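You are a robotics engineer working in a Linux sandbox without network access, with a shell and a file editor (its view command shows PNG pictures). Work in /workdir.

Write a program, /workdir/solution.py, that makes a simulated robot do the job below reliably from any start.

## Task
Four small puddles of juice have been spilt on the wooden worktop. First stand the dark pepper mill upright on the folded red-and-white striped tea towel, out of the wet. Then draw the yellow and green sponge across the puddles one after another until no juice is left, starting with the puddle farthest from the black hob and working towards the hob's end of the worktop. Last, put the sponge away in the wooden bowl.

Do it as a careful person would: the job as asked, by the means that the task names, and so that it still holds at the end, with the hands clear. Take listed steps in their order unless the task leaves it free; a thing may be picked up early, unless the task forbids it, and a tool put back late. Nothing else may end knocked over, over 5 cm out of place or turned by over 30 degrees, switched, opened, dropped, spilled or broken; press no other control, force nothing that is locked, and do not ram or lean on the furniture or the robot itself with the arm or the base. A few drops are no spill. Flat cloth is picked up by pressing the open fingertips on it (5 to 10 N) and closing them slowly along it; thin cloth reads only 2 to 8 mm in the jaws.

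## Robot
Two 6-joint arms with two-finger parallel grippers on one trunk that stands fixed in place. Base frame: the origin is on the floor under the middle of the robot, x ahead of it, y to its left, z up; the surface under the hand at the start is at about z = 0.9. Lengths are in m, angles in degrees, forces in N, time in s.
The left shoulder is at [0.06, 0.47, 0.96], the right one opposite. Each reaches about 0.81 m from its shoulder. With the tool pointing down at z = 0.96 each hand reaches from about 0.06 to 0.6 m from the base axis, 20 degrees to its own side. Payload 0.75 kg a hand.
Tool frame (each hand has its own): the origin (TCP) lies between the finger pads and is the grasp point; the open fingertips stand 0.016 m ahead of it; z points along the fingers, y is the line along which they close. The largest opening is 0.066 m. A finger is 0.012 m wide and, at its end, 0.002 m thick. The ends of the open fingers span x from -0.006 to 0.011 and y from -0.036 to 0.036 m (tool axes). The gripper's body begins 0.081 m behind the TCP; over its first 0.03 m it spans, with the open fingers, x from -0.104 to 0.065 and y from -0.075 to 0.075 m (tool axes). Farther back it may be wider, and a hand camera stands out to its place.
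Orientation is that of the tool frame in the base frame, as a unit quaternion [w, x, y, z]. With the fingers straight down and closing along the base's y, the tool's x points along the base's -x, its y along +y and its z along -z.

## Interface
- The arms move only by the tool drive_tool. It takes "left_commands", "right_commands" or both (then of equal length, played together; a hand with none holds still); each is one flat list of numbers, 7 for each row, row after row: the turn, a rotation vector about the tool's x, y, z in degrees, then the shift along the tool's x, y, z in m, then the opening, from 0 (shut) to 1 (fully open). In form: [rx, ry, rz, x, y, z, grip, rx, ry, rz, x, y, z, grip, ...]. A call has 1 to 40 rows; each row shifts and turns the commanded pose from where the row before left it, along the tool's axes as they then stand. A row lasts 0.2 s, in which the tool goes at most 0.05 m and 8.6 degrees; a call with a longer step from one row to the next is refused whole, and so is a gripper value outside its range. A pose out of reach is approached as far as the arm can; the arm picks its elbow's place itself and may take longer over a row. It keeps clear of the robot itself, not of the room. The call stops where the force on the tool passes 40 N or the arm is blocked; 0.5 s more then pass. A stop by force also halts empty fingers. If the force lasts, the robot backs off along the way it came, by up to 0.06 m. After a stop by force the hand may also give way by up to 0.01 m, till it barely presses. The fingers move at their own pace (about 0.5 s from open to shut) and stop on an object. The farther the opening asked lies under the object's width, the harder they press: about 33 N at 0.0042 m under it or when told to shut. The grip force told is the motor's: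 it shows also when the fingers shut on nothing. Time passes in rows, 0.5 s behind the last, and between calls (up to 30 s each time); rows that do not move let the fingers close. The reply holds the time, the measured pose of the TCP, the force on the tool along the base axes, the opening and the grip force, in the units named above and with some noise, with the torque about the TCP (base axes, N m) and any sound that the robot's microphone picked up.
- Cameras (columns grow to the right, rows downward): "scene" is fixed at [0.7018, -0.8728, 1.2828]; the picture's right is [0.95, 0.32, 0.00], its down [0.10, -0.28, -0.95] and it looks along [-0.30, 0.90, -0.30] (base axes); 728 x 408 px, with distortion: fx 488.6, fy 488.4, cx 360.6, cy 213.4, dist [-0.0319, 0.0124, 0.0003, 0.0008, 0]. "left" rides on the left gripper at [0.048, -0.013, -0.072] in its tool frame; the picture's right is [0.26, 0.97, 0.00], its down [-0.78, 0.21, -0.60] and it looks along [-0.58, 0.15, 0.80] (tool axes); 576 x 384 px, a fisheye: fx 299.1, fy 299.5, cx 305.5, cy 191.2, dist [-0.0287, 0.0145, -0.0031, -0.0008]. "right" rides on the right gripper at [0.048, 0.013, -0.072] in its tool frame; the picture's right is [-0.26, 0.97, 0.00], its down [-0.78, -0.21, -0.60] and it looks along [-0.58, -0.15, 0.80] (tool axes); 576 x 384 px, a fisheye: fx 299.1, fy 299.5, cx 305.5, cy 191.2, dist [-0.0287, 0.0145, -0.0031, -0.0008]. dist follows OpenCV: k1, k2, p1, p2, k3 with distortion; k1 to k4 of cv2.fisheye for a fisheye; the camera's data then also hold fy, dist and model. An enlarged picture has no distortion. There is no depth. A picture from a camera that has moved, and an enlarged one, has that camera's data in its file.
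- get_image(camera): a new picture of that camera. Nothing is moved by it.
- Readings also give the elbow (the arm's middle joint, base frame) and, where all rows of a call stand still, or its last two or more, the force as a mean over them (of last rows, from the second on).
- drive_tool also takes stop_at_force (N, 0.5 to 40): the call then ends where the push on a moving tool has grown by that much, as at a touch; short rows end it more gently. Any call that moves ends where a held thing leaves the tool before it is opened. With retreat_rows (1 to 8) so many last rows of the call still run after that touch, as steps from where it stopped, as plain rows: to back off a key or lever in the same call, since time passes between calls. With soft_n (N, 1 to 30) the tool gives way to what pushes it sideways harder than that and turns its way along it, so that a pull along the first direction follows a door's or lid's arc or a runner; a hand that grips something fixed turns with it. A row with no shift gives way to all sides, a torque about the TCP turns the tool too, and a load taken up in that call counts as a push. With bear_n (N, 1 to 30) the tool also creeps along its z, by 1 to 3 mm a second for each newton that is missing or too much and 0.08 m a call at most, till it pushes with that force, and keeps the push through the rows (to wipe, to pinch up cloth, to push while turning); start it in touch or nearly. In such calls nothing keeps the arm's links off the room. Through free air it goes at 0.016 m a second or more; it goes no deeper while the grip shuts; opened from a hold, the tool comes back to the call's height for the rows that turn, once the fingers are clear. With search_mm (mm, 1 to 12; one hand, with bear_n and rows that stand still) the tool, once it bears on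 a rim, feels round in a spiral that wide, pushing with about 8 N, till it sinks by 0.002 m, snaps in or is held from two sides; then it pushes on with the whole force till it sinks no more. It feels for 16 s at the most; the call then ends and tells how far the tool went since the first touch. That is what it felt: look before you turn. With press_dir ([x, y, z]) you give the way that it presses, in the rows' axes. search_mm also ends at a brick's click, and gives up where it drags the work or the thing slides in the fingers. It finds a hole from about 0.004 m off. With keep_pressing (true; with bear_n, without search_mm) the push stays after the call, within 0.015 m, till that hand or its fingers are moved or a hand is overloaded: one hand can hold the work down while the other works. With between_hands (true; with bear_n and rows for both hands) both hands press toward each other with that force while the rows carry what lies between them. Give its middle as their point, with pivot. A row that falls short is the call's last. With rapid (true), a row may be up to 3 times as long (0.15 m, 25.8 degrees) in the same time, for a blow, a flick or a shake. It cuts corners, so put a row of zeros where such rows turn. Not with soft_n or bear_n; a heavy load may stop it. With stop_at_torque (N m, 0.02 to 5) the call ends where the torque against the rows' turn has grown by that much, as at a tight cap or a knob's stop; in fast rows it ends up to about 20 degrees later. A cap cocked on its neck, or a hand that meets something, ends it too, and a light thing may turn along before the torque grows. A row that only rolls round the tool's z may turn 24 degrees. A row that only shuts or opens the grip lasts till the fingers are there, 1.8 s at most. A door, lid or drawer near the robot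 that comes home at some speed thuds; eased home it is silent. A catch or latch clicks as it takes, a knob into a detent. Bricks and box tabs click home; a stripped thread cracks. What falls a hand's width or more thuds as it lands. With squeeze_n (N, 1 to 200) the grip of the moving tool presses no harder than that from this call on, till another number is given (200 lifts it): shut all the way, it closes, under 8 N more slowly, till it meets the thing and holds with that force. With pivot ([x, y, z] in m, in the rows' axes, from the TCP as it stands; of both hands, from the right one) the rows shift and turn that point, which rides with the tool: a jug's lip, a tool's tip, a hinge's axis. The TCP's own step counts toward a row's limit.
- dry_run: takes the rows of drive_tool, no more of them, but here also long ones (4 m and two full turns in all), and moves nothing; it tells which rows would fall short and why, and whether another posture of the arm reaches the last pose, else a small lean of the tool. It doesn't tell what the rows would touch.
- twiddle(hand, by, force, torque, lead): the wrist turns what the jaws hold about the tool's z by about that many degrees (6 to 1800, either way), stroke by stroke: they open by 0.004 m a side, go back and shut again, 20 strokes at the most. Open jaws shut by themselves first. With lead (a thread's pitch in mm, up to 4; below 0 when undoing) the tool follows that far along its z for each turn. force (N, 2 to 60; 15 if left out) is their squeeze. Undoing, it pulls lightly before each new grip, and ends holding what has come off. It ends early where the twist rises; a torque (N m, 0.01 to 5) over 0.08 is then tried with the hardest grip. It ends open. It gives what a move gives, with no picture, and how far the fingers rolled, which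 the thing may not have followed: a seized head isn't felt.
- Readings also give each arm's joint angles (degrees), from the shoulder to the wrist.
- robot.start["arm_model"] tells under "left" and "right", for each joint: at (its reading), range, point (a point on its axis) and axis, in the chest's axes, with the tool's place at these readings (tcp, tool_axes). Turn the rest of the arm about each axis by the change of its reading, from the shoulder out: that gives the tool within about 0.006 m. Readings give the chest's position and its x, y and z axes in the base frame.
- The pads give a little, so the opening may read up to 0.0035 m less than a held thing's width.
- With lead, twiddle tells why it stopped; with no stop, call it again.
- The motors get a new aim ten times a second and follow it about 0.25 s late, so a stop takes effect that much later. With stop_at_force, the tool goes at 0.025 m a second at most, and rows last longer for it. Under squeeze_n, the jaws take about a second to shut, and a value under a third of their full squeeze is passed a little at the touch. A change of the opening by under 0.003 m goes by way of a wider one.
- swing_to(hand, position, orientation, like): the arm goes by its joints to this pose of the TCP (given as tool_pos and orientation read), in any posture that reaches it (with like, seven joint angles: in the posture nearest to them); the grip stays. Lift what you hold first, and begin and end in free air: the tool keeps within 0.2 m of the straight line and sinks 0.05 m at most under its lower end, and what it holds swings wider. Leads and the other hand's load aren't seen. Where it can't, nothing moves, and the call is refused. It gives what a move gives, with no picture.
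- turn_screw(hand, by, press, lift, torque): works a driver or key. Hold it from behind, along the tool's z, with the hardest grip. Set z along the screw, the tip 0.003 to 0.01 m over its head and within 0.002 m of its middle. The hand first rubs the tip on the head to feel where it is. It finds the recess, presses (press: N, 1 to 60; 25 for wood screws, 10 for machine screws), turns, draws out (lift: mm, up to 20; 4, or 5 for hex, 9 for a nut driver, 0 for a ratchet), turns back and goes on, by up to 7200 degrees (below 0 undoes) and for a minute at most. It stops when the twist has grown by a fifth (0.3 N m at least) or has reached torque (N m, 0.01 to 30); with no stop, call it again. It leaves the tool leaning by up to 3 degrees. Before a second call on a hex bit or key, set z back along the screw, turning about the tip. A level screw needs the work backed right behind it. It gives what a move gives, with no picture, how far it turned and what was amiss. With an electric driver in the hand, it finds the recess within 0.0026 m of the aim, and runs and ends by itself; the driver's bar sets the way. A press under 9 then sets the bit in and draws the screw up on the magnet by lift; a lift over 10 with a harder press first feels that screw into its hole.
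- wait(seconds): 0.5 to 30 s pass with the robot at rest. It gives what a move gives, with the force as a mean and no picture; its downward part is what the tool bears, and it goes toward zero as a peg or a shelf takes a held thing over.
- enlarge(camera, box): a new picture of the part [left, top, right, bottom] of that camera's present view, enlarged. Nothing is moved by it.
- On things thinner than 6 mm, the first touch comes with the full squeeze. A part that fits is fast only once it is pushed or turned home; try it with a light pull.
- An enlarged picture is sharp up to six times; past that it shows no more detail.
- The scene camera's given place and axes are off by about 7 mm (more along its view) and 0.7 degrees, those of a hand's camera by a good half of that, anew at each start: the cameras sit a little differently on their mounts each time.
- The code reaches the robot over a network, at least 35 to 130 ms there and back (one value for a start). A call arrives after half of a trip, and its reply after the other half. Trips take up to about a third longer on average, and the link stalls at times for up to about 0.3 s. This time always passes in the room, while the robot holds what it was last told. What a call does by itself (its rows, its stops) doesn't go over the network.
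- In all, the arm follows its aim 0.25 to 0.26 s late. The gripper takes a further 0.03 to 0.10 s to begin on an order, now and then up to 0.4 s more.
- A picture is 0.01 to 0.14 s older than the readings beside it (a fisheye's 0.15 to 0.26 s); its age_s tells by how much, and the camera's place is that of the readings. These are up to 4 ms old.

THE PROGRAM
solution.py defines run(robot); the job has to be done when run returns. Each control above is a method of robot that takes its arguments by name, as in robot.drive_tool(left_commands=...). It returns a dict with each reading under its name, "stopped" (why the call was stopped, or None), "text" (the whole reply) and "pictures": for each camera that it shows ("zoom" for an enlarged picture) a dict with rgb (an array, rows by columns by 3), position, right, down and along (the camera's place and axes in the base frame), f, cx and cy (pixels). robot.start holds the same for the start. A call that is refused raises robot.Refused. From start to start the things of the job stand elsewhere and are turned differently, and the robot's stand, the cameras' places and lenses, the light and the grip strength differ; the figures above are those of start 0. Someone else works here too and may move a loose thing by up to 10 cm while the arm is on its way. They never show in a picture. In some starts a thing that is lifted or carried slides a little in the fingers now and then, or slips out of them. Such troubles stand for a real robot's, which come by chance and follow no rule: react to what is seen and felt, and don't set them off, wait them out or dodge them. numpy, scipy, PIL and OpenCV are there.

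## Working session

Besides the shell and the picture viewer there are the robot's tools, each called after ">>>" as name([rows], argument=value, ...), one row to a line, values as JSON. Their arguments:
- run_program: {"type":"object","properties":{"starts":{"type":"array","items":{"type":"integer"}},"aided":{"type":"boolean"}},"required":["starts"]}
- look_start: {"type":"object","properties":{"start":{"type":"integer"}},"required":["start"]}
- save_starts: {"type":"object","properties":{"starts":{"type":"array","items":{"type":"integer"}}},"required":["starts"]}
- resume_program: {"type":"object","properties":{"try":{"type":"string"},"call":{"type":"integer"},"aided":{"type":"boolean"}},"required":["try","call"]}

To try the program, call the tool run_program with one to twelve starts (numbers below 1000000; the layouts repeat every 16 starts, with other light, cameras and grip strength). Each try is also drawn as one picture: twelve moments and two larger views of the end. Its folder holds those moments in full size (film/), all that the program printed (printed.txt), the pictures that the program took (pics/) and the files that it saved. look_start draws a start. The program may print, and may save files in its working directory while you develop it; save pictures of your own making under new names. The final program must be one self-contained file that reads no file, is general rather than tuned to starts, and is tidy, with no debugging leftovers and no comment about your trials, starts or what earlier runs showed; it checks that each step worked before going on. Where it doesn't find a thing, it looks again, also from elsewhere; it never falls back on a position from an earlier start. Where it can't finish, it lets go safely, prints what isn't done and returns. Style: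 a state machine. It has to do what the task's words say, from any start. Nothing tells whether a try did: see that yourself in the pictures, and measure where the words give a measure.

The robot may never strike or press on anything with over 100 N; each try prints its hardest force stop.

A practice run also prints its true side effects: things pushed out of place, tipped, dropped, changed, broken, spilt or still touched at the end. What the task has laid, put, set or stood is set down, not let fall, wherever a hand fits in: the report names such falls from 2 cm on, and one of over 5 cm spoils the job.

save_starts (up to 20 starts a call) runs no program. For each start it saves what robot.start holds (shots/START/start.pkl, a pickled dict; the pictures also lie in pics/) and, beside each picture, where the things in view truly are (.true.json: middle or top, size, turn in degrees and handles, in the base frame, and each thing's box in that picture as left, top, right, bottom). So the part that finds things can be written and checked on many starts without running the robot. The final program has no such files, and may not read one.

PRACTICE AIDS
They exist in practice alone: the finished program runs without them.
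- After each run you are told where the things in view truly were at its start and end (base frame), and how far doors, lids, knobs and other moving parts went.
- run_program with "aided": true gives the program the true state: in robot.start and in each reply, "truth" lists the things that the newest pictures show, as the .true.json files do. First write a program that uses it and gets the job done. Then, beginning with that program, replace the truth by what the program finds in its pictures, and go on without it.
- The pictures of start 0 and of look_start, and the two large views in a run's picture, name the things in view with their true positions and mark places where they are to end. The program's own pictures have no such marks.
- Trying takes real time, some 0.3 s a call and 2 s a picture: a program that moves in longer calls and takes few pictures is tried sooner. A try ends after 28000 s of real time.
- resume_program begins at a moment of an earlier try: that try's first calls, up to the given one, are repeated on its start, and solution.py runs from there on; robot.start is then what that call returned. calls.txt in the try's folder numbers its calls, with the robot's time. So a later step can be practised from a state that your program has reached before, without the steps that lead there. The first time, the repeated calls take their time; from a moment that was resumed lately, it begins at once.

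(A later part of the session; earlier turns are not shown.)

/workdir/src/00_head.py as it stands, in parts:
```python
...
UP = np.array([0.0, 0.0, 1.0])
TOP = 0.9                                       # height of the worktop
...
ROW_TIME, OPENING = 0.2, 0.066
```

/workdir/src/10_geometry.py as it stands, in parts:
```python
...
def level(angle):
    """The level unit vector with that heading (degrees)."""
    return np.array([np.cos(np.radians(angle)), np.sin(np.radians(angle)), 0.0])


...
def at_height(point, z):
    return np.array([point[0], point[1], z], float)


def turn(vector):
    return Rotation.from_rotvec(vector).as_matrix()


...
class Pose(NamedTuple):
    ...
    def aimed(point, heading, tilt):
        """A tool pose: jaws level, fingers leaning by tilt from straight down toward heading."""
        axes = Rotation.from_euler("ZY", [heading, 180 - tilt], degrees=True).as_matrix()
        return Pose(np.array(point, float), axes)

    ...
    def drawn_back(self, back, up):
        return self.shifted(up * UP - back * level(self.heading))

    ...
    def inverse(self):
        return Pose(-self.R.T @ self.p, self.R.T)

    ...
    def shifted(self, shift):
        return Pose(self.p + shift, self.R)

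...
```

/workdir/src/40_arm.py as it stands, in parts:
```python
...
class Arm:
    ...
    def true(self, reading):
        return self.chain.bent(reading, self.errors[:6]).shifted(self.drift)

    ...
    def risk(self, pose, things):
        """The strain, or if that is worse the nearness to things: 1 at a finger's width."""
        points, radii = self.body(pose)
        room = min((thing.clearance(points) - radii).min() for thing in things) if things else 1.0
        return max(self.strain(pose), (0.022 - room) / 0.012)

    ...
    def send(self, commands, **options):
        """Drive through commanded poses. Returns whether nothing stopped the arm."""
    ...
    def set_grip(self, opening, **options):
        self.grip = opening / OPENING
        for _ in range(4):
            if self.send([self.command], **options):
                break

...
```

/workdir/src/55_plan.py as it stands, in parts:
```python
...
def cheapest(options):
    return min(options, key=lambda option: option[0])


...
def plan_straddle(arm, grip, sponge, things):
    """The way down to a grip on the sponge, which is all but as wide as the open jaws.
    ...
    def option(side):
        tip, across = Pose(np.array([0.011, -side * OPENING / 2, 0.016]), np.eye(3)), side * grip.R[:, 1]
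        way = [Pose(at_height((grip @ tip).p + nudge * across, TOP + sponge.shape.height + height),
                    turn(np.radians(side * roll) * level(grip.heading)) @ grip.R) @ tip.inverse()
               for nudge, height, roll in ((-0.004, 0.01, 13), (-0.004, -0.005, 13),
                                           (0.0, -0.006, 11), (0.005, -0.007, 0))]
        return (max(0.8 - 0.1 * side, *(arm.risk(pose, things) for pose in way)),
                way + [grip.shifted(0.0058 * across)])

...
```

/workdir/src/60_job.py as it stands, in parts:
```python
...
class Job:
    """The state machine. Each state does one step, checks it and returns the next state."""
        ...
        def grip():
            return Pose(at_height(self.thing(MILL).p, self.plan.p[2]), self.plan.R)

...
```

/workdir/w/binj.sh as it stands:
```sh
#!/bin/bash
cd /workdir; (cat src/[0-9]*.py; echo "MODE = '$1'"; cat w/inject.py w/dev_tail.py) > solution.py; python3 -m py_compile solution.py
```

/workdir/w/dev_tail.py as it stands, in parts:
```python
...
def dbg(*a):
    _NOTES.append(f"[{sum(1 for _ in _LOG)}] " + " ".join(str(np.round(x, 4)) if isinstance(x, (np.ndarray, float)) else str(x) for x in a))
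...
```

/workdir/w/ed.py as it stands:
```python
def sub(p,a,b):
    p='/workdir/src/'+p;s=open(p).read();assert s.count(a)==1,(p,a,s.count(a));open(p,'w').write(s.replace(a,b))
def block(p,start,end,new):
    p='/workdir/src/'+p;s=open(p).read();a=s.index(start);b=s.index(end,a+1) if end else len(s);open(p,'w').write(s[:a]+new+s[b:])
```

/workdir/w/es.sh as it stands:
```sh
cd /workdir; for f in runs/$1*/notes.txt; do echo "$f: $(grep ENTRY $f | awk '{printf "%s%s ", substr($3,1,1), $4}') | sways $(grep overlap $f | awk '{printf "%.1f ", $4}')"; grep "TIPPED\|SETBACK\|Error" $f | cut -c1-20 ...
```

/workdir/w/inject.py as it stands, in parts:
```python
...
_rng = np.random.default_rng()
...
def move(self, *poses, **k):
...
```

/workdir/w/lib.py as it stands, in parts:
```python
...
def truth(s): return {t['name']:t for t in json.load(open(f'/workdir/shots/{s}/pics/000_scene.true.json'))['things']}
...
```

>>> run_program(starts=[1010,1021,1031,204], aided=true)

```text
start 1010: the program ran to its end; ended at 446 s after 255 calls; force stops 0; side effects: sponge is still touched; picture: runs/035_start1010/film.png
truly, at the start (base frame, m): pepper mill middle [0.582, 0.272, 0.937], turned -40.0 degrees; folded tea towel middle [0.314, 0.436, 0.908], turned 119.0 degrees; sponge middle [0.534, 0.118, 0.916]; wooden bowl middle [0.508, -0.27, 0.931], turned 150.0 degrees; kitchen scale tare button middle [0.534, -0.525, 0.919], slid to -0.0 (shut 0.0, open 0.002); head of the pepper mill middle [0.582, 0.272, 1.004], turned to 0.0 degrees (shut 0.0, open 360.0); tied bunch of rosemary middle [0.659, 0.323, 1.055], turned -89.0 degrees; kitchen scale middle [0.62, -0.47, 0.909], turned -90.0 degrees; ramekin middle [0.57, -0.66, 0.923], turned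 -90.0 degrees
truly, at the end (base frame, m): pepper mill middle [0.582, 0.272, 0.937], turned -40.0 degrees; folded tea towel middle [0.314, 0.436, 0.908], turned 119.0 degrees; sponge middle [0.545, -0.078, 0.916]; wooden bowl middle [0.508, -0.27, 0.931], turned 150.0 degrees; front white chopping board middle [0.843, -0.225, 0.904], turned -90.0 degrees; head of the pepper mill middle [0.582, 0.272, 1.004], turned to 0.0 degrees (shut 0.0, open 360.0); kitchen scale middle [0.62, -0.47, 0.909], turned -90.0 degrees; big steel bowl of curd cheese middle [0.823, 0.194, 0.942], turned -90.0 degrees; steel bowl of chopped herbs middle [0.94, -0.031, 0.935], turned -90.0 degrees; sprig of rosemary middle [0.815, -0.387, 0.909], turned 2.0 degrees; faceted glass middle [0.672, 0.313, 0.948], turned -40.0 degrees; kitchen scale tare button middle [0.534, -0.525, 0.919], slid to -0.0 (shut 0.0, open 0.002)
truly, parts that move: kitchen scale tare button slides from 0 (shut) to 2 (open) mm: -0 at the start, -0 to -0 on the way, -0 at the end; head of the pepper mill turns from 0 (shut) to 360 (open) degrees: 0 at the start, 0 to 0 on the way, 0 at the end
grip_sponge: a finger caught on the sponge's edge
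Not done: not all juice is wiped up; the sponge is not in the bowl.

start 1021: the program ran to its end; ended at 411 s after 215 calls; force stops 0; side effects: sponge is still touched; picture: runs/035_start1021/film.png
truly, at the start (base frame, m): pepper mill middle [0.632, 0.272, 0.937], turned -40.0 degrees; folded tea towel middle [0.385, 0.37, 0.908], turned -49.0 degrees; sponge middle [0.617, 0.036, 0.916]; wooden bowl middle [0.635, -0.222, 0.931], turned -81.0 degrees; kitchen scale tare button middle [0.584, -0.525, 0.919], slid to -0.0 (shut 0.0, open 0.002); ramekin middle [0.62, -0.66, 0.923], turned -90.0 degrees; kitchen scale middle [0.67, -0.47, 0.909], turned -90.0 degrees
truly, at the end (base frame, m): pepper mill middle [0.632, 0.272, 0.937], turned -40.0 degrees; folded tea towel middle [0.385, 0.37, 0.908], turned -49.0 degrees; sponge middle [0.513, -0.063, 0.917]; wooden bowl middle [0.635, -0.222, 0.931], turned -81.0 degrees; head of the pepper mill middle [0.632, 0.272, 1.004], turned to 0.0 degrees (shut 0.0, open 360.0); front white chopping board middle [0.893, -0.225, 0.904], turned -90.0 degrees; kitchen scale middle [0.67, -0.47, 0.909], turned -90.0 degrees
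truly, parts that move: kitchen scale tare button slides from 0 (shut) to 2 (open) mm: -0 at the start, -0 to -0 on the way, -0 at the end; head of the pepper mill turns from 0 (shut) to 360 (open) degrees: 0 at the start, 0 to 0 on the way, 0 at the end
grip_sponge: a finger caught on the sponge's edge
Not done: not all juice is wiped up; the sponge is not in the bowl.

start 1031: the program ran to its end; ended at 398 s after 222 calls; force stops 0; side effects: sponge is still touched; picture: runs/035_start1031/film.png
truly, at the start (base frame, m): pepper mill middle [0.582, 0.222, 0.937], turned -40.0 degrees; folded tea towel middle [0.423, 0.383, 0.908], turned 159.0 degrees; sponge middle [0.577, -0.051, 0.916]; wooden bowl middle [0.585, -0.23, 0.931], turned -90.0 degrees
truly, at the end (base frame, m): pepper mill middle [0.582, 0.222, 0.937], turned -40.0 degrees; folded tea towel middle [0.423, 0.383, 0.908], turned 159.0 degrees; sponge middle [0.54, -0.048, 0.917]; wooden bowl middle [0.585, -0.23, 0.931], turned -90.0 degrees; top of the pepper mill middle [0.582, 0.222, 0.972], turned -40.0 degrees; head of the pepper mill middle [0.582, 0.222, 1.004], turned to 0.0 degrees (shut 0.0, open 360.0); faceted glass middle [0.672, 0.263, 0.948], turned -40.0 degrees; big steel bowl of curd cheese middle [0.823, 0.144, 0.942], turned -90.0 degrees; tied bunch of rosemary middle [0.659, 0.273, 1.055], turned -89.0 degrees; front white chopping board middle [0.843, -0.275, 0.904], turned -90.0 degrees; steel bowl of chopped herbs middle [0.94, -0.081, 0.935], turned -90.0 degrees; tablespoon in the cheese middle [0.903, 0.22, 0.966], turned -144.0 degrees
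truly, parts that move: kitchen scale tare button slides from 0 (shut) to 2 (open) mm: -0 at the start, -0 to -0 on the way, -0 at the end; head of the pepper mill turns from 0 (shut) to 360 (open) degrees: 0 at the start, 0 to 0 on the way, 0 at the end
grip_sponge: a finger caught on the sponge's edge
Not done: not all juice is wiped up; the sponge is not in the bowl.

start 204: the program ran to its end; ended at 442 s after 252 calls; force stops 0; side effects: sponge is still touched; picture: runs/035_start204/film.png
truly, at the start (base frame, m): pepper mill middle [0.582, 0.222, 0.937], turned -40.0 degrees; folded tea towel middle [0.38, 0.301, 0.908], turned 75.0 degrees; sponge middle [0.63, 0.003, 0.916]; wooden bowl middle [0.564, -0.306, 0.931], turned -41.0 degrees
truly, at the end (base frame, m): pepper mill middle [0.582, 0.222, 0.937], turned -40.0 degrees; folded tea towel middle [0.38, 0.301, 0.908], turned 75.0 degrees; sponge middle [0.512, -0.069, 0.917]; wooden bowl middle [0.564, -0.306, 0.931], turned -41.0 degrees; top of the pepper mill middle [0.582, 0.222, 0.972], turned -40.0 degrees; head of the pepper mill middle [0.582, 0.222, 1.004], turned to 0.0 degrees (shut 0.0, open 360.0); faceted glass middle [0.672, 0.263, 0.948], turned -40.0 degrees; big steel bowl of curd cheese middle [0.823, 0.144, 0.942], turned -90.0 degrees; tied bunch of rosemary middle [0.659, 0.273, 1.055], turned -89.0 degrees; front white chopping board middle [0.843, -0.275, 0.904], turned -90.0 degrees; steel bowl of chopped herbs middle [0.94, -0.081, 0.935], turned -90.0 degrees
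truly, parts that move: head of the pepper mill turns from 0 (shut) to 360 (open) degrees: 0 at the start, 0 to 0 on the way, 0 at the end; kitchen scale tare button slides from 0 (shut) to 2 (open) mm: -0 at the start, -0 to -0 on the way, -0 at the end
grip_sponge: a finger caught on the sponge's edge
Not done: not all juice is wiped up; the sponge is not in the bowl.
```

```bash
cd /workdir; w/es.sh 035
```

```text
runs/035_start1010/notes.txt: c3.4 c3.5 c3.7 c3.9 c4.8 c2.1 c2.7 c1.5 c1.6 c0.9  | sways 0.5 0.6 1.0 1.0 0.6 0.9 0.9 0.5 0.5 1.0 1.0 0.6 0.5 0.5 0.5 
SETBACK a finger caught on the sponge's edge
runs/035_start1021/notes.txt: c-0.8 c1.7 c5.0 c4.6 c-0.3 c4.4 c3.2 c4.2 c-0.1 c2.3  | sways 0.5 0.6 0.6 0.6 0.6 0.6 0.6 0.5 0.6 
SETBACK a finger caught on the sponge's edge
runs/035_start1031/notes.txt: c1.8 c4.6 c4.2 c-0.1 c0.3 c0.3 c0.8 c0.2 c5.1 c1.4  | sways 0.5 0.5 0.5 0.5 0.5 0.6 0.6 0.6 0.6 
SETBACK a finger caught on the sponge's edge
runs/035_start204/notes.txt: c3.9 c-0.8 c1.5 c0.8 c0.9 c5.9 c4.7 c5.5 c3.1 c4.5  | sways 0.5 0.5 0.5 0.5 0.5 1.0 0.9 0.6 1.0 1.0 0.6 1.0 1.0 0.6 0.5 
SETBACK a finger caught on the sponge's edge
```

```bash
cd /workdir; grep -h "ENTRY\|took" runs/035*/notes.txt | cut -d' ' -f3- | cut -c1-120 | awk '{if ($1=="clean") printf "\n%s", substr($0,7); else printf " | %s", $1}'
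```

```text
3.4 17 54 1 [-0.9 -2.1 > 0 0] [-0.0 -1.6 > 0 0] [-0.1 -1.4 > 3 0] [-0.4 1.3 > 4 1] | 0.0427
3.5 38 38 -1 [0.5 -0.3 > 0 0] [0.5 0.2 > 0 0] [0.8 0.8 > 3 0] [-0.1 3.1 > 3 1] | 0.0438
3.7 47 46 1 [-3.8 -0.7 > 0 0] [-1.0 -2.2 > 0 0] [-1.0 2.0 > 4 0] [-0.8 3.0 > 4 1]
3.9 51 46 1 [-1.4 -0.5 > 0 0] [-1.1 1.9 > 0 0] [-0.7 1.8 > 3 0] [-0.4 3.4 > 3 1]
4.8 54 46 1 [-1.2 -0.8 > 0 0] [-0.9 0.4 > 0 0] [-0.8 2.3 > 3 0] [-0.1 4.0 > 3 0]
2.1 51 46 1 [-2.3 0.4 > 0 0] [-0.7 1.5 > 0 0] [-1.4 1.8 > 3 0] [-0.6 2.5 > 4 1] | 0.0442
2.7 27 54 -1 [-0.9 -0.6 > 0 0] [0.5 1.0 > 0 0] [0.0 1.6 > 3 0] [0.3 2.1 > 3 0] | 0.0424
1.5 30 46 -1 [-0.3 0.5 > 0 0] [0.9 1.6 > 0 0] [1.0 1.8 > 4 0] [2.4 2.0 > 6 0] | 0.0414
1.6 28 54 -1 [-1.5 -0.9 > 0 0] [-0.7 1.7 > 0 0] [0.1 2.1 > 4 0] [-0.3 0.7 > 4 0] | 0.0425
0.9 28 54 -1 [-1.6 0.3 > 0 0] [-0.1 1.7 > 0 0] [-0.1 2.4 > 2 0] [-0.3 1.2 > 4 0]
-0.8 56 54 1 [-1.0 -4.1 > 0 0] [0.2 -2.5 > 1 0] [0.3 -2.1 > 5 0] [-0.0 -4.9 > 5 0] | 0.0426
1.7 39 46 1 [0.1 -3.8 > 0 0] [-0.4 -3.0 > 0 0] [-2.2 -0.9 > 3 0] [-1.7 -2.1 > 3 0] | 0.0406
5.0 49 46 1 [-2.3 -2.5 > 0 0] [-0.8 -2.0 > 0 0] [-1.3 -0.3 > 3 0] [-1.5 2.5 > 3 1]
4.6 46 46 1 [-1.4 -1.7 > 0 0] [-1.3 -2.0 > 0 0] [-0.4 0.6 > 4 0] [-0.8 2.8 > 4 1]
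-0.3 41 46 1 [-0.6 -1.0 > 0 0] [-0.5 -3.7 > 0 0] [-0.5 -1.1 > 4 1] [-1.2 -1.3 > 4 0] | 0.0406
4.4 28 46 1 [-1.9 -2.6 > 0 0] [-1.1 -0.7 > 0 0] [-1.2 -0.2 > 4 0] [-2.1 1.8 > 3 1]
3.2 23 46 1 [-1.7 -1.4 > 0 0] [-0.4 -0.2 > 0 0] [-1.7 0.8 > 3 0] [-1.9 1.8 > 2 1] | 0.0413
4.2 50 46 1 [0.4 -1.0 > 0 0] [-0.6 0.9 > 0 0] [0.3 1.0 > 6 0] [-0.1 3.2 > 5 1]
-0.1 47 46 1 [-1.6 -0.5 > 0 0] [-0.3 -1.8 > 0 0] [-0.6 -0.7 > 4 0] [-1.1 -0.6 > 4 0] | 0.0405
2.3 29 46 1 [-2.1 1.2 > 0 0] [-1.3 1.3 > 0 0] [-1.4 2.1 > 3 0] [-1.9 3.5 > 2 1]
1.8 60 46 1 [-1.0 -4.5 > 0 0] [-0.7 -0.7 > 0 0] [-1.1 0.4 > 4 0] [-1.0 -2.7 > 4 0] | 0.0507
4.6 23 46 1 [-1.3 -3.1 > 0 0] [-0.3 -1.3 > 0 0] [-0.8 -0.4 > 3 0] [-1.0 1.5 > 2 1]
4.2 21 46 1 [-1.9 -2.9 > 0 0] [-0.5 -0.8 > 0 0] [-0.8 -0.3 > 2 0] [-0.9 1.3 > 2 1]
-0.1 18 46 1 [-2.6 -2.5 > 0 0] [-0.6 -0.6 > 0 0] [-1.3 -1.4 > 3 0] [-1.3 -2.6 > 4 0] | 0.0498
0.3 23 46 1 [-1.1 -3.0 > 0 0] [-1.2 -1.3 > 0 0] [-1.6 -0.6 > 2 0] [-1.8 -2.7 > 3 0] | 0.0503
0.3 29 46 1 [-3.8 -2.8 > 0 0] [-1.8 -1.7 > 0 0] [-1.7 -0.5 > 2 0] [-2.2 -2.6 > 3 0] | 0.051
0.8 39 46 1 [-1.8 -3.0 > 0 0] [-0.9 -2.5 > 0 0] [-2.1 -0.1 > 2 0] [-2.1 -2.1 > 4 0] | 0.049
0.2 32 46 1 [-2.6 -3.5 > 0 0] [-2.1 -1.5 > 0 0] [-1.3 -1.0 > 2 0] [-1.6 -3.2 > 3 0] | 0.0511
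5.1 51 38 -1 [1.6 -3.4 > 0 0] [1.7 -0.1 > 0 0] [0.7 -0.7 > 3 0] [0.4 1.7 > 2 1]
1.4 55 38 -1 [1.1 -3.1 > 0 0] [1.4 -2.1 > 0 0] [1.8 -0.5 > 4 0] [1.1 -1.8 > 4 1]
3.9 73 54 -1 [-0.6 -2.6 > 0 0] [1.1 -2.0 > 0 0] [-1.1 -1.0 > 2 0] [-1.2 1.3 > 2 1]
-0.8 78 54 -1 [-0.3 -3.9 > 0 0] [1.2 -2.5 > 0 0] [0.5 -2.2 > 4 0] [-0.5 -4.7 > 5 0] | 0.0467
1.5 50 46 1 [-1.0 -1.4 > 0 0] [0.4 0.2 > 0 0] [-0.8 1.2 > 4 0] [0.1 0.2 > 6 0] | 0.0497
0.8 28 46 1 [-0.6 -0.9 > 0 0] [0.7 0.3 > 1 0] [-0.7 0.7 > 4 0] [0.8 -0.1 > 6 0] | 0.0495
0.9 19 46 1 [-2.0 -1.2 > 0 0] [-0.4 0.4 > 0 0] [0.1 0.1 > 5 0] [-0.0 -0.3 > 6 0] | 0.0499
5.9 47 46 1 [-0.6 -1.9 > 0 0] [-0.0 1.7 > 0 0] [-0.1 1.5 > 5 0] [0.9 4.0 > 5 1]
4.7 51 46 1 [-0.4 -3.1 > 0 0] [-0.1 -0.2 > 0 0] [-0.1 1.4 > 5 0] [0.1 1.6 > 5 1]
5.5 56 46 1 [-0.8 -3.7 > 0 0] [0.2 -1.0 > 0 0] [0.6 -0.2 > 6 0] [-0.6 1.8 > 4 1]
3.1 61 46 1 [-0.2 -1.9 > 0 0] [0.2 -0.2 > 0 0] [0.8 0.2 > 5 0] [0.8 1.2 > 5 1] | 0.0497
4.5 16 46 1 [-0.6 -1.9 > 0 0] [-0.4 0.1 > 0 0] [0.0 -0.5 > 5 0] [0.1 2.5 > 5 1]
```

```bash
cd /workdir; sed -i 's/0.0058 \* across/0.0033 * across/' src/55_plan.py; cat src/[0-9]*.py w/entry.py w/dev_tail.py > solution.py; python3 -m py_compile solution.py
```

```text
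(no output)
```

>>> run_program(starts=[1010,1021,1031,204], aided=true)

```text
start 1010: the program ran to its end; ended at 558 s after 337 calls; force stops 0; side effects: sponge is still touched; picture: runs/036_start1010/film.png
truly, at the start (base frame, m): pepper mill middle [0.582, 0.272, 0.937], turned -40.0 degrees; folded tea towel middle [0.314, 0.436, 0.908], turned 119.0 degrees; sponge middle [0.534, 0.118, 0.916]; wooden bowl middle [0.508, -0.27, 0.931], turned 150.0 degrees; kitchen scale tare button middle [0.534, -0.525, 0.919], slid to -0.0 (shut 0.0, open 0.002); head of the pepper mill middle [0.582, 0.272, 1.004], turned to 0.0 degrees (shut 0.0, open 360.0); tied bunch of rosemary middle [0.659, 0.323, 1.055], turned -89.0 degrees; kitchen scale middle [0.62, -0.47, 0.909], turned -90.0 degrees; ramekin middle [0.57, -0.66, 0.923], turned -90.0 degrees
truly, at the end (base frame, m): pepper mill middle [0.582, 0.272, 0.937], turned -40.0 degrees; folded tea towel middle [0.314, 0.436, 0.908], turned 119.0 degrees; sponge middle [0.56, -0.04, 0.916]; wooden bowl middle [0.508, -0.27, 0.931], turned 150.0 degrees; head of the pepper mill middle [0.582, 0.272, 1.004], turned to 0.0 degrees (shut 0.0, open 360.0); front white chopping board middle [0.843, -0.225, 0.904], turned -90.0 degrees; big steel bowl of curd cheese middle [0.823, 0.194, 0.942], turned -90.0 degrees; faceted glass middle [0.672, 0.313, 0.948], turned -40.0 degrees; steel bowl of chopped herbs middle [0.94, -0.031, 0.935], turned -90.0 degrees; tied bunch of rosemary middle [0.659, 0.323, 1.055], turned -89.0 degrees; kitchen scale middle [0.62, -0.47, 0.909], turned -90.0 degrees; sprig of rosemary middle [0.815, -0.387, 0.909], turned 2.0 degrees
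truly, parts that move: kitchen scale tare button slides from 0 (shut) to 2 (open) mm: -0 at the start, -0 to -0 on the way, -0 at the end; head of the pepper mill turns from 0 (shut) to 360 (open) degrees: 0 at the start, 0 to 0 on the way, 0 at the end
grip_sponge: a finger caught on the sponge's edge
Not done: not all juice is wiped up; the sponge is not in the bowl.

start 1021: the program ran to its end; ended at 468 s after 243 calls; force stops 0; side effects: sponge is still touched; picture: runs/036_start1021/film.png
truly, at the start (base frame, m): pepper mill middle [0.632, 0.272, 0.937], turned -40.0 degrees; folded tea towel middle [0.385, 0.37, 0.908], turned -49.0 degrees; sponge middle [0.617, 0.036, 0.916]; wooden bowl middle [0.635, -0.222, 0.931], turned -81.0 degrees; kitchen scale tare button middle [0.584, -0.525, 0.919], slid to -0.0 (shut 0.0, open 0.002); ramekin middle [0.62, -0.66, 0.923], turned -90.0 degrees; kitchen scale middle [0.67, -0.47, 0.909], turned -90.0 degrees
truly, at the end (base frame, m): pepper mill middle [0.632, 0.272, 0.937], turned -40.0 degrees; folded tea towel middle [0.385, 0.37, 0.908], turned -49.0 degrees; sponge middle [0.521, -0.054, 0.918]; wooden bowl middle [0.635, -0.222, 0.931], turned -81.0 degrees; top of the pepper mill middle [0.632, 0.272, 0.972], turned -40.0 degrees; head of the pepper mill middle [0.632, 0.272, 1.004], turned to 0.0 degrees (shut 0.0, open 360.0); front white chopping board middle [0.893, -0.225, 0.904], turned -90.0 degrees; kitchen scale middle [0.67, -0.47, 0.909], turned -90.0 degrees; faceted glass middle [0.722, 0.313, 0.948], turned -40.0 degrees
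truly, parts that move: kitchen scale tare button slides from 0 (shut) to 2 (open) mm: -0 at the start, -0 to -0 on the way, -0 at the end; head of the pepper mill turns from 0 (shut) to 360 (open) degrees: 0 at the start, 0 to 0 on the way, 0 at the end
Not done: not all juice is wiped up; the sponge is not in the bowl.

start 1031: the program ran to its end; ended at 480 s after 282 calls; force stops 0; side effects: none; picture: runs/036_start1031/film.png
truly, at the start (base frame, m): pepper mill middle [0.582, 0.222, 0.937], turned -40.0 degrees; folded tea towel middle [0.423, 0.383, 0.908], turned 159.0 degrees; sponge middle [0.577, -0.051, 0.916]; wooden bowl middle [0.585, -0.23, 0.931], turned -90.0 degrees
truly, at the end (base frame, m): pepper mill middle [0.582, 0.222, 0.937], turned -40.0 degrees; folded tea towel middle [0.423, 0.383, 0.908], turned 159.0 degrees; sponge middle [0.514, 0.0, 0.916]; wooden bowl middle [0.585, -0.23, 0.931], turned -90.0 degrees; head of the pepper mill middle [0.582, 0.222, 1.004], turned to 0.0 degrees (shut 0.0, open 360.0); faceted glass middle [0.672, 0.263, 0.948], turned -40.0 degrees; tied bunch of rosemary middle [0.659, 0.273, 1.055], turned -89.0 degrees; big steel bowl of curd cheese middle [0.823, 0.144, 0.942], turned -90.0 degrees; front white chopping board middle [0.843, -0.275, 0.904], turned -90.0 degrees; tablespoon in the cheese middle [0.903, 0.22, 0.966], turned -144.0 degrees; steel bowl of chopped herbs middle [0.94, -0.081, 0.935], turned -90.0 degrees
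truly, parts that move: kitchen scale tare button slides from 0 (shut) to 2 (open) mm: -0 at the start, -0 to -0 on the way, -0 at the end; head of the pepper mill turns from 0 (shut) to 360 (open) degrees: 0 at the start, 0 to 0 on the way, 0 at the end
Not done: not all juice is wiped up; the sponge is not in the bowl.

start 204: the program ran to its end; ended at 426 s after 237 calls; force stops 0; side effects: sponge is still touched; picture: runs/036_start204/film.png
truly, at the start (base frame, m): pepper mill middle [0.582, 0.222, 0.937], turned -40.0 degrees; folded tea towel middle [0.38, 0.301, 0.908], turned 75.0 degrees; sponge middle [0.63, 0.003, 0.916]; wooden bowl middle [0.564, -0.306, 0.931], turned -41.0 degrees
truly, at the end (base frame, m): pepper mill middle [0.582, 0.222, 0.937], turned -40.0 degrees; folded tea towel middle [0.38, 0.301, 0.908], turned 75.0 degrees; sponge middle [0.541, -0.101, 0.916]; wooden bowl middle [0.564, -0.306, 0.931], turned -41.0 degrees; head of the pepper mill middle [0.582, 0.222, 1.004], turned to 0.0 degrees (shut 0.0, open 360.0); front white chopping board middle [0.843, -0.275, 0.904], turned -90.0 degrees; big steel bowl of curd cheese middle [0.823, 0.144, 0.942], turned -90.0 degrees; faceted glass middle [0.672, 0.263, 0.948], turned -40.0 degrees; kitchen scale middle [0.62, -0.52, 0.909], turned -90.0 degrees; steel bowl of chopped herbs middle [0.94, -0.081, 0.935], turned -90.0 degrees; tied bunch of rosemary middle [0.659, 0.273, 1.055], turned -89.0 degrees; sprig of rosemary middle [0.815, -0.437, 0.909], turned 2.0 degrees
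truly, parts that move: head of the pepper mill turns from 0 (shut) to 360 (open) degrees: 0 at the start, 0 to 0 on the way, 0 at the end; kitchen scale tare button slides from 0 (shut) to 2 (open) mm: -0 at the start, -0 to -0 on the way, -0 at the end
Not done: not all juice is wiped up; the sponge is not in the bowl.
```

```bash
cd /workdir; w/es.sh 036
```

```text
runs/036_start1010/notes.txt: c0.3 c1.2 c0.9 T4.5 c0.1 c-0.4 c-0.3 c0.7 c-0.7 c0.2  | sways 0.9 1.0 0.5 0.5 0.5 0.6 1.0 1.0 1.0 1.0 0.9 0.9 1.0 1.0 1.0 1.0 0.5 0.9 0.8 0.5 1.0 1.0 0.5 0.6 1.0 1.0 0.6 
ENTRY TIPPED 4.5 23 38 -1 [-1.7 -1.4 > 0 0] [-0.9 0.2 > 0 0] [-0.4 2.1 > 2 3] [1.2 3.1 > 4 5]
SETBACK a finger caught on the sponge's edge
runs/036_start1021/notes.txt: c-0.6 c-0.7 c-0.2 c0.6 c-0.4 c1.4 c-1.0 T2.1 c-0.1 T3.1  | sways 0.6 0.6 0.6 0.6 0.5 0.5 0.5 0.5 0.6 
ENTRY TIPPED 2.1 55 46 1 [1.5 -1.8 > 0 0] [1.5 -1.0 > 2 1] [0.8 -0.5 > 5 0] [0.5 0.3 > 4 2]
ENTRY TIPPED 3.1 52 46 1 [1.5 -1.4 > 0 0] [1.1 -0.3 > 1 0] [0.4 -0.1 > 5 0] [0.3 1.7 > 3 2]
runs/036_start1031/notes.txt: c0.0 c0.6 c-0.8 c0.7 c-0.3 c-0.6 c1.2 c0.1 c-0.7 c-0.5  | sways 1.0 1.0 0.5 0.5 0.6 0.5 0.6 0.9 0.9 0.6 0.9 1.0 1.0 1.0 0.6 0.6 0.6 
runs/036_start204/notes.txt: c-0.9 c0.9 c1.7 c0.3 c-0.1 c-0.2 c0.1 c0.0 c0.4 c0.2  | sways 0.5 0.5 0.5 0.5 0.5 0.5 0.5 0.5 0.5 
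```

```bash
cd /workdir/w; cat > /tmp/p.py <<'E'
from ed import *
block('55_plan.py','def plan_straddle','def plan_shove','''def plan_straddle(arm, grip, sponge, things):
    """The way down to a grip on the sponge, which is all but as wide as the open jaws.

    The hand rolls so that one fingertip gets down beside the sponge first. That one pushes the sponge
    along while the hand rolls back, which leaves all the play to the other as it passes the edge.
    """
    def option(side):
        tip, across = Pose(np.array([0.011, -side * OPENING / 2, 0.016]), np.eye(3)), side * grip.R[:, 1]
        way = [Pose(at_height((grip @ tip).p + nudge * across, TOP + sponge.shape.height + height),
                    turn(np.radians(side * roll) * level(grip.heading)) @ grip.R) @ tip.inverse()
               for nudge, height, roll in ((-0.004, 0.01, 13), (-0.004, -0.005, 13),
                                           (0.0, -0.006, 11), (0.0058, -0.007, 0))]
        return (max(0.8 - 0.1 * side, *(arm.risk(pose, things) for pose in way)),
                way + [grip.shifted(0.004 * across)])

    return cheapest(option(side) for side in (1, -1))[1]


''')
E
PYTHONPATH=. python3 /tmp/p.py; cat >> inject.py <<'E'
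_wipe = Job.wipe
def wipe(self):
    if "tumble" in MODE and self.visits[self.wipe] == 2:
        arm = self.right
        a = Pose.aimed((0.47, -0.08, TOP + 0.13), 40, 60)
        arm.move(arm.true(arm.aim).drawn_back(0, 0.06), a)
        arm.move(Pose(a.p - 0.03 * UP, turn(np.radians(85) * level(40)) @ a.R))
        dbg("SETBACK INJECTED tumble")
        for g in (1.0, 1.0, 1.0, 0.0, 0.0):
            self.robot.drive_tool(**{"right_commands": [0, 0, 0, 0, 0, 0, g]})
        held, arm.held = arm.held, None
        arm.move(a); arm.held = held
    return _wipe(self)
Job.wipe = wipe
E
./binj.sh "tumble stow_sponge"
```

```text
(no output)
```

>>> run_program(starts=[1010,1021,1004], aided=true)

```text
start 1010: the program ran to its end; ended at 426 s after 247 calls; force stops 0; side effects: none; picture: runs/037_start1010/film.png
truly, at the start (base frame, m): pepper mill middle [0.582, 0.272, 0.937], turned -40.0 degrees; folded tea towel middle [0.314, 0.436, 0.908], turned 119.0 degrees; sponge middle [0.534, 0.118, 0.916]; wooden bowl middle [0.508, -0.27, 0.931], turned 150.0 degrees; kitchen scale tare button middle [0.534, -0.525, 0.919], slid to -0.0 (shut 0.0, open 0.002); head of the pepper mill middle [0.582, 0.272, 1.004], turned to 0.0 degrees (shut 0.0, open 360.0); tied bunch of rosemary middle [0.659, 0.323, 1.055], turned -89.0 degrees; kitchen scale middle [0.62, -0.47, 0.909], turned -90.0 degrees; ramekin middle [0.57, -0.66, 0.923], turned -90.0 degrees
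truly, at the end (base frame, m): pepper mill middle [0.32, 0.439, 0.954], turned -26.0 degrees; folded tea towel middle [0.314, 0.436, 0.908], turned 119.0 degrees; sponge middle [0.511, -0.269, 0.937]; wooden bowl middle [0.508, -0.27, 0.931], turned 150.0 degrees; head of the pepper mill middle [0.32, 0.439, 1.021], turned to 0.0 degrees (shut 0.0, open 360.0); kitchen scale tare button middle [0.534, -0.525, 0.919], slid to -0.0 (shut 0.0, open 0.002); ramekin middle [0.57, -0.66, 0.923], turned -90.0 degrees; kitchen scale middle [0.62, -0.47, 0.909], turned -90.0 degrees
truly, parts that move: kitchen scale tare button slides from 0 (shut) to 2 (open) mm: -0 at the start, -0 to -0 on the way, -0 at the end; head of the pepper mill turns from 0 (shut) to 360 (open) degrees: 0 at the start, 0 to 0 on the way, 0 at the end; right double base unit door turns from 0 (shut) to 108 (open) degrees: 0 at the start, 0 to 0 on the way, 0 at the end; second drawer slides from 0 (shut) to 495 (open) mm: 0 at the start, 0 to 0 on the way, 0 at the end
stow_sponge: the sponge slipped out of the fingers
Done.

start 1021: the program ran to its end; ended at 443 s after 238 calls; force stops 0; side effects: none; picture: runs/037_start1021/film.png
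truly, at the start (base frame, m): pepper mill middle [0.632, 0.272, 0.937], turned -40.0 degrees; folded tea towel middle [0.385, 0.37, 0.908], turned -49.0 degrees; sponge middle [0.617, 0.036, 0.916]; wooden bowl middle [0.635, -0.222, 0.931], turned -81.0 degrees; kitchen scale tare button middle [0.584, -0.525, 0.919], slid to -0.0 (shut 0.0, open 0.002); ramekin middle [0.62, -0.66, 0.923], turned -90.0 degrees; kitchen scale middle [0.67, -0.47, 0.909], turned -90.0 degrees
truly, at the end (base frame, m): pepper mill middle [0.387, 0.366, 0.954], turned -38.0 degrees; folded tea towel middle [0.385, 0.37, 0.908], turned -49.0 degrees; sponge middle [0.634, -0.225, 0.937]; wooden bowl middle [0.635, -0.222, 0.931], turned -81.0 degrees; head of the pepper mill middle [0.387, 0.366, 1.021], turned to 0.0 degrees (shut 0.0, open 360.0); kitchen scale tare button middle [0.584, -0.525, 0.919], slid to -0.0 (shut 0.0, open 0.002)
truly, parts that move: kitchen scale tare button slides from 0 (shut) to 2 (open) mm: -0 at the start, -0 to -0 on the way, -0 at the end; head of the pepper mill turns from 0 (shut) to 360 (open) degrees: 0 at the start, 0 to 0 on the way, 0 at the end; right double base unit door turns from 0 (shut) to 108 (open) degrees: 0 at the start, 0 to 0 on the way, 0 at the end
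stow_sponge: the sponge slipped out of the fingers
Done.

start 1004: the program ran to its end; ended at 433 s after 237 calls; force stops 0; side effects: none; picture: runs/037_start1004/film.png
truly, at the start (base frame, m): pepper mill middle [0.582, 0.222, 0.937], turned -40.0 degrees; folded tea towel middle [0.38, 0.301, 0.908], turned 75.0 degrees; sponge middle [0.63, 0.003, 0.916]; wooden bowl middle [0.564, -0.306, 0.931], turned -41.0 degrees
truly, at the end (base frame, m): pepper mill middle [0.39, 0.3, 0.954], turned -42.0 degrees; folded tea towel middle [0.38, 0.301, 0.908], turned 75.0 degrees; sponge middle [0.565, -0.307, 0.937]; wooden bowl middle [0.564, -0.306, 0.931], turned -41.0 degrees; head of the pepper mill middle [0.39, 0.3, 1.021], turned to 2.6 degrees (shut 0.0, open 360.0); kitchen scale tare button middle [0.534, -0.575, 0.919], slid to -0.0 (shut 0.0, open 0.002); ramekin middle [0.57, -0.71, 0.923], turned -90.0 degrees
truly, parts that move: head of the pepper mill turns from 0 (shut) to 360 (open) degrees: 0 at the start, 0 to 2.6 on the way, 2.6 at the end; kitchen scale tare button slides from 0 (shut) to 2 (open) mm: -0 at the start, -0 to -0 on the way, -0 at the end; right double base unit door turns from 0 (shut) to 108 (open) degrees: 0 at the start, 0 to 0 on the way, 0 at the end
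stow_sponge: the sponge slipped out of the fingers
Done.
```

```bash
cd /workdir; w/brief.sh 037
```

```text
#### 037_start1004: stow_sponge: the sponge slipped out of the fingers|Done.|
2:SURVEY mill.77 towel.58 s.98 bowl.8 27:A_MILL mill.71 30:GRIP_MILL mill.94 dz0.21 took0.0554/33.3 37:CARRY_MILL SLID5/1.9 towel.61 74:PLACE_MILL 87:CHECK_MILL towel.41 mill.73 90:A_SP plan2.747r s.98 93:SHOVE_SP s.99 s.99 103:A_SP plan0.314r sq1.0 105:GRIP_SP s.98 dz0.86 took0.0511/5.8 W[0,0] 128:WIPE !INJECTED tumble 144:CHECK_PUDDLE left[0,0] W[0,0] W[0,None] 173:STOW_SP bowl.89 bowl.92 !INJECTED drop stow_s [ 0.41 !the s slipped out of the fi 185:RECOVER 187:CHECK_SP bowl.91 green0 s.89 196:A_SP plan0.635r s.98 199:GRIP_SP s.95 dz0.64 took0.0474/5.9 210:STOW_SP bowl.93 bowl.92 ov0.983 227:CHECK_SP bowl.66 green7508 231:INSPECT towel.49 mill.78 235:FINISH cpu136.1
#### 037_start1010: stow_sponge: the sponge slipped out of the fingers|Done.|
2:SURVEY mill.73 towel.53 s.91 bowl.83 27:A_MILL mill.71 30:GRIP_MILL mill.68 dz0.23 took0.0559/25.3 37:CARRY_MILL towel.66 83:PLACE_MILL 95:CHECK_MILL towel.42 mill.68 98:A_SP plan2.772r s.95 101:SHOVE_SP s.87 s.95 111:A_SP plan0.210r s.85 113:GRIP_SP s.88 dz-1.3 took0.0434/6.7 W[0,0] 136:WIPE !INJECTED tumble 154:CHECK_PUDDLE left[0,0] W[0,0] W[0,0] 185:STOW_SP bowl.88 bowl.88 !INJECTED drop stow_s [ 0.35 !the s slipped out of the fi 196:RECOVER 198:CHECK_SP bowl.84 green0 s.66 207:A_SP plan0.845r s.9 210:GRIP_SP s.79 dz0.93 took0.0445/7.1 221:STOW_SP bowl.87 bowl.85 ov0.977 238:CHECK_SP bowl.73 green7096 242:INSPECT towel.38 mill.69 246:FINISH cpu138.8
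#### 037_start1021: stow_sponge: the sponge slipped out of the fingers|Done.|
2:SURVEY mill.73 towel.68 s.91 bowl.88 27:A_MILL mill.66 30:GRIP_MILL mill.81 dz-1.8 took0.0566/25.2 37:CARRY_MILL towel.74 77:PLACE_MILL 90:CHECK_MILL towel.43 mill.71 93:A_SP plan1.071l s.84 96:SHOVE_SP s.85 s.86 106:A_SP plan0.498r s.92 109:GRIP_SP s.92 dz-1.7 took0.0411/7.1 W[0,0] 132:WIPE !INJECTED tumble 150:CHECK_PUDDLE left[0,0] W[0,0] W[0,0] 179:STOW_SP bowl.94 !INJECTED drop stow_s [ 0.39 !the s slipped out of the fi 187:RECOVER 189:CHECK_SP bowl.92 green0 s.86 198:A_SP plan0.406r s.91 201:GRIP_SP s.75 dz-0.5 took0.044/6.3 212:STOW_SP bowl.96 bowl.9 ov0.981 229:CHECK_SP bowl.68 green7620 233:INSPECT towel.47 mill.75 237:FINISH cpu138.4
```

```bash
cd /workdir/w; python3 - <<'E'
s=open('inject.py').read()
s=s[:s.index('_wipe = Job.wipe')]+'''_wipe = Job.wipe
def wipe(self):
    if "tumble" in MODE and not hasattr(self, "tumbled"):
        self.tumbled = True
        arm = self.right
        a = Pose.aimed((0.5, -0.04, TOP + 0.1), 40, 40)
        arm.move(arm.true(arm.aim).drawn_back(0, 0.06), a)
        roll = _rng.uniform(55, 68)
        b = Pose(a.p - 0.02 * UP, turn(np.radians(roll) * level(40)) @ a.R)
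        arm.move(b)
        dbg("SETBACK INJECTED tumble", roll)
        held, arm.held = arm.held, None
        arm.set_grip(OPENING)
        arm.send([arm.command.shifted(-0.1 * b.R[:, 2] + 0.02 * UP)], rapid=True)
        arm.aim = arm.reading
        arm.move(a.drawn_back(0.05, 0.05))
        arm.set_grip(0.0); arm.held = held
        dbg("SETBACK", self.robot.get_image(camera="scene") and self.robot.truth.get("sponge", {}).get("centre"))
    return _wipe(self)
Job.wipe = wipe
_survey2 = Job.survey
def survey2(self):
    nxt = _survey2(self); self.mill_done = "nomill" in MODE
    return nxt
Job.survey = survey2
if "nomill" in MODE: Job.inspect = lambda self: None
'''
open('inject.py','w').write(s)
E
./binj.sh "tumble nomill"
```

```text
(no output)
```

>>> run_program(starts=[1010,1021,1004], aided=true)

```text
start 1010: the program ran to its end; ended at 1026 s after 316 calls; force stops 0; side effects: sponge was let fall 4 cm into its place; picture: runs/038_start1010/film.png
truly, at the start (base frame, m): pepper mill middle [0.582, 0.272, 0.937], turned -40.0 degrees; folded tea towel middle [0.314, 0.436, 0.908], turned 119.0 degrees; sponge middle [0.534, 0.118, 0.916]; wooden bowl middle [0.508, -0.27, 0.931], turned 150.0 degrees; kitchen scale tare button middle [0.534, -0.525, 0.919], slid to -0.0 (shut 0.0, open 0.002); head of the pepper mill middle [0.582, 0.272, 1.004], turned to 0.0 degrees (shut 0.0, open 360.0); tied bunch of rosemary middle [0.659, 0.323, 1.055], turned -89.0 degrees; kitchen scale middle [0.62, -0.47, 0.909], turned -90.0 degrees; ramekin middle [0.57, -0.66, 0.923], turned -90.0 degrees
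truly, at the end (base frame, m): pepper mill middle [0.582, 0.272, 0.937], turned -40.0 degrees; folded tea towel middle [0.314, 0.436, 0.908], turned 119.0 degrees; sponge middle [0.454, -0.064, 0.947]; wooden bowl middle [0.51, -0.298, 0.931], turned 155.0 degrees; kitchen scale tare button middle [0.534, -0.525, 0.919], slid to -0.0 (shut 0.0, open 0.002); ramekin middle [0.57, -0.66, 0.923], turned -90.0 degrees; head of the pepper mill middle [0.582, 0.272, 1.004], turned to 0.0 degrees (shut 0.0, open 360.0); kitchen scale middle [0.62, -0.47, 0.909], turned -90.0 degrees
truly, parts that move: kitchen scale tare button slides from 0 (shut) to 2 (open) mm: -0 at the start, -0 to -0 on the way, -0 at the end; head of the pepper mill turns from 0 (shut) to 360 (open) degrees: 0 at the start, 0 to 0 on the way, 0 at the end
wipe: the sponge slipped out of the fingers
recover: the sponge is not to be seen
Not done: not all juice is wiped up; the sponge is not in the bowl.

start 1021: the program ran to its end; ended at 1513 s after 471 calls; force stops 0; side effects: none; picture: runs/038_start1021/film.png
truly, at the start (base frame, m): pepper mill middle [0.632, 0.272, 0.937], turned -40.0 degrees; folded tea towel middle [0.385, 0.37, 0.908], turned -49.0 degrees; sponge middle [0.617, 0.036, 0.916]; wooden bowl middle [0.635, -0.222, 0.931], turned -81.0 degrees; kitchen scale tare button middle [0.584, -0.525, 0.919], slid to -0.0 (shut 0.0, open 0.002); ramekin middle [0.62, -0.66, 0.923], turned -90.0 degrees; kitchen scale middle [0.67, -0.47, 0.909], turned -90.0 degrees
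truly, at the end (base frame, m): pepper mill middle [0.632, 0.272, 0.937], turned -40.0 degrees; folded tea towel middle [0.385, 0.37, 0.908], turned -49.0 degrees; sponge middle [0.595, -0.257, 0.954]; wooden bowl middle [0.63, -0.245, 0.931], turned -108.0 degrees; kitchen scale tare button middle [0.584, -0.525, 0.919], slid to -0.0 (shut 0.0, open 0.002)
truly, parts that move: kitchen scale tare button slides from 0 (shut) to 2 (open) mm: -0 at the start, -0 to -0 on the way, -0 at the end; head of the pepper mill turns from 0 (shut) to 360 (open) degrees: 0 at the start, 0 to 0 on the way, 0 at the end; right double base unit door turns from 0 (shut) to 108 (open) degrees: 0 at the start, 0 to 0 on the way, 0 at the end; top drawer slides from 0 (shut) to 495 (open) mm: 0 at the start, 0 to 0 on the way, 0 at the end
stow_sponge: the sponge slipped out of the fingers
check_sponge: the sponge is not to be seen
Not done: the sponge is not in the bowl.

start 1004: the program ran to its end; ended at 290 s after 152 calls; force stops 0; side effects: none; picture: runs/038_start1004/film.png
truly, at the start (base frame, m): pepper mill middle [0.582, 0.222, 0.937], turned -40.0 degrees; folded tea towel middle [0.38, 0.301, 0.908], turned 75.0 degrees; sponge middle [0.63, 0.003, 0.916]; wooden bowl middle [0.564, -0.306, 0.931], turned -41.0 degrees
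truly, at the end (base frame, m): pepper mill middle [0.582, 0.222, 0.937], turned -40.0 degrees; folded tea towel middle [0.38, 0.301, 0.908], turned 75.0 degrees; sponge middle [0.565, -0.302, 0.937]; wooden bowl middle [0.568, -0.305, 0.931], turned -41.0 degrees; head of the pepper mill middle [0.582, 0.222, 1.004], turned to 0.0 degrees (shut 0.0, open 360.0); kitchen scale tare button middle [0.534, -0.575, 0.919], slid to -0.0 (shut 0.0, open 0.002); tied bunch of rosemary middle [0.659, 0.273, 1.055], turned -89.0 degrees; ramekin middle [0.57, -0.71, 0.923], turned -90.0 degrees; kitchen scale middle [0.62, -0.52, 0.909], turned -90.0 degrees
truly, parts that move: head of the pepper mill turns from 0 (shut) to 360 (open) degrees: 0 at the start, 0 to 0 on the way, 0 at the end; kitchen scale tare button slides from 0 (shut) to 2 (open) mm: -0 at the start, -0 to -0 on the way, -0 at the end; right double base unit door turns from 0 (shut) to 108 (open) degrees: 0 at the start, 0 to 0 on the way, 0 at the end
Done.
```

```bash
cd /workdir; w/brief.sh 038 | cut -c1-900
```

```text
#### 038_start1004: Done.|
2:SURVEY2 mill.77 towel.56 s.98 bowl.79 27:A_SP plan2.744r s.99 29:SHOVE_SP sq1.0 s.97 39:A_SP plan0.293r sq1.0 41:GRIP_SP s.97 dz1.31 took0.0508/5.8 52:WIPE !INJECTED tumble 64.8031 ![0.475, -0.066, 1.028] 67:CHECK_PUDDLE left[0,0] W[0,0] W[0,0] W[0,None] 108:STOW_SP bowl.93 bowl.93 ov0.860 ov0.803 ov0.532 ov0.584 ov0.984 148:CHECK_SP bowl.66 green6020 152:<LAMBDA> cpu101.9
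#### 038_start1010: wipe: the sponge slipped out of the fingers|recover: the sponge is not to be seen|Not done: not all juice is wiped up; the sponge is not in the bowl.|
2:SURVEY2 mill.72 towel.51 s.91 bowl.81 27:A_SP plan2.769r s.9 30:SHOVE_SP s.88 s.94 40:A_SP plan0.212r s.84 42:GRIP_SP s.84 dz-0.9 took0.0446/7.1 53:WIPE !INJECTED tumble 62.6583 ![0.454, -0.064, 0.947] !the s slipped out of the fi 62:RECOVER s.0 s.0 s.0 s.0 s.21 s.42 s.0 s.25 s.44 !the s is not to be seen 73:RECOVER 73:A_SP plan1.758r s.0 s.0 s.0 s.0 s.0 s.0 s.0 s.21 s.42 s.0 s.24 s.43 !the s is not to be seen 84:RECOVER 84:A_SP plan1.758r s.0 s.0 s.0 s.0 s.0 s.0 s.0 s.23 s.41 s.0 s.27 s.44 !the s is not to be seen 95:RECOVER 95:A_SP plan1.758r s.0 s.0 s.0 s.0 s.0 s.0 s.0 s.2 s.39 s.0 s.23 s.4 !the s is not to be seen 106:RECOVER 106:A_SP plan1.758r s.0 s.0 s.0 s.0 s.0 s.0 s.0 s.21 s.41 s.0 s.24 s.42 !the s is not to be seen 117:RECOVER 117:A_SP plan1.758r s.0 s.0 s.0 s.0 s.0 s.0 s.0 s.22 s.4 s.0 s.27 s.4 !the s is not to be seen 128:RECOVER 128:A_SP plan1.758r s.0 s.0 s.0 s.0 s.0 s.0 
#### 038_start1021: stow_sponge: the sponge slipped out of the fingers|check_sponge: the sponge is not to be seen|Not done: the sponge is not in the bowl.|
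2:SURVEY2 mill.74 towel.67 s.92 bowl.88 27:A_SP plan1.074l s.86 30:SHOVE_SP s.85 s.87 40:A_SP plan0.468r s.92 43:GRIP_SP s.96 dz-0.2 took0.0444/6.4 54:WIPE !INJECTED tumble 65.619 ![0.486, -0.057, 1.012] 69:CHECK_PUDDLE left[0,0] W[0,0] W[0,0] W[0,0] 110:STOW_SP bowl.92 bowl.95 !the s slipped out of the fi 119:RECOVER 121:CHECK_SP bowl.55 green1280 s.01 s.05 s.09 s.01 s.04 s.04 s.01 s.04 s.06 !the s is not to be seen 139:RECOVER 139:A_SP s.01 s.11 s.08 s.01 s.04 s.04 s.01 s.03 s.03 !the s is not to be seen 154:RECOVER 154:A_SP s.01 s.08 s.08 s.01 s.04 s.04 s.01 s.04 s.03 !the s is not to be seen 169:RECOVER 169:A_SP s.01 s.07 s.07 s.01 s.05 s.04 s.01 s.04 s.03 !the s is not to be seen 184:RECOVER 184:A_SP s.01 s.11 s.08 s.01 s.04 s.04 s.01 s.04 s.03 !the s is not to be seen 199:RECOVER 199:A_SP s.01 s.06 s.08 s.01 s.05 s.04 s.01 s.04 s.05 !the s is not to be seen 214:RECOVER 214:A_SP s.0
```

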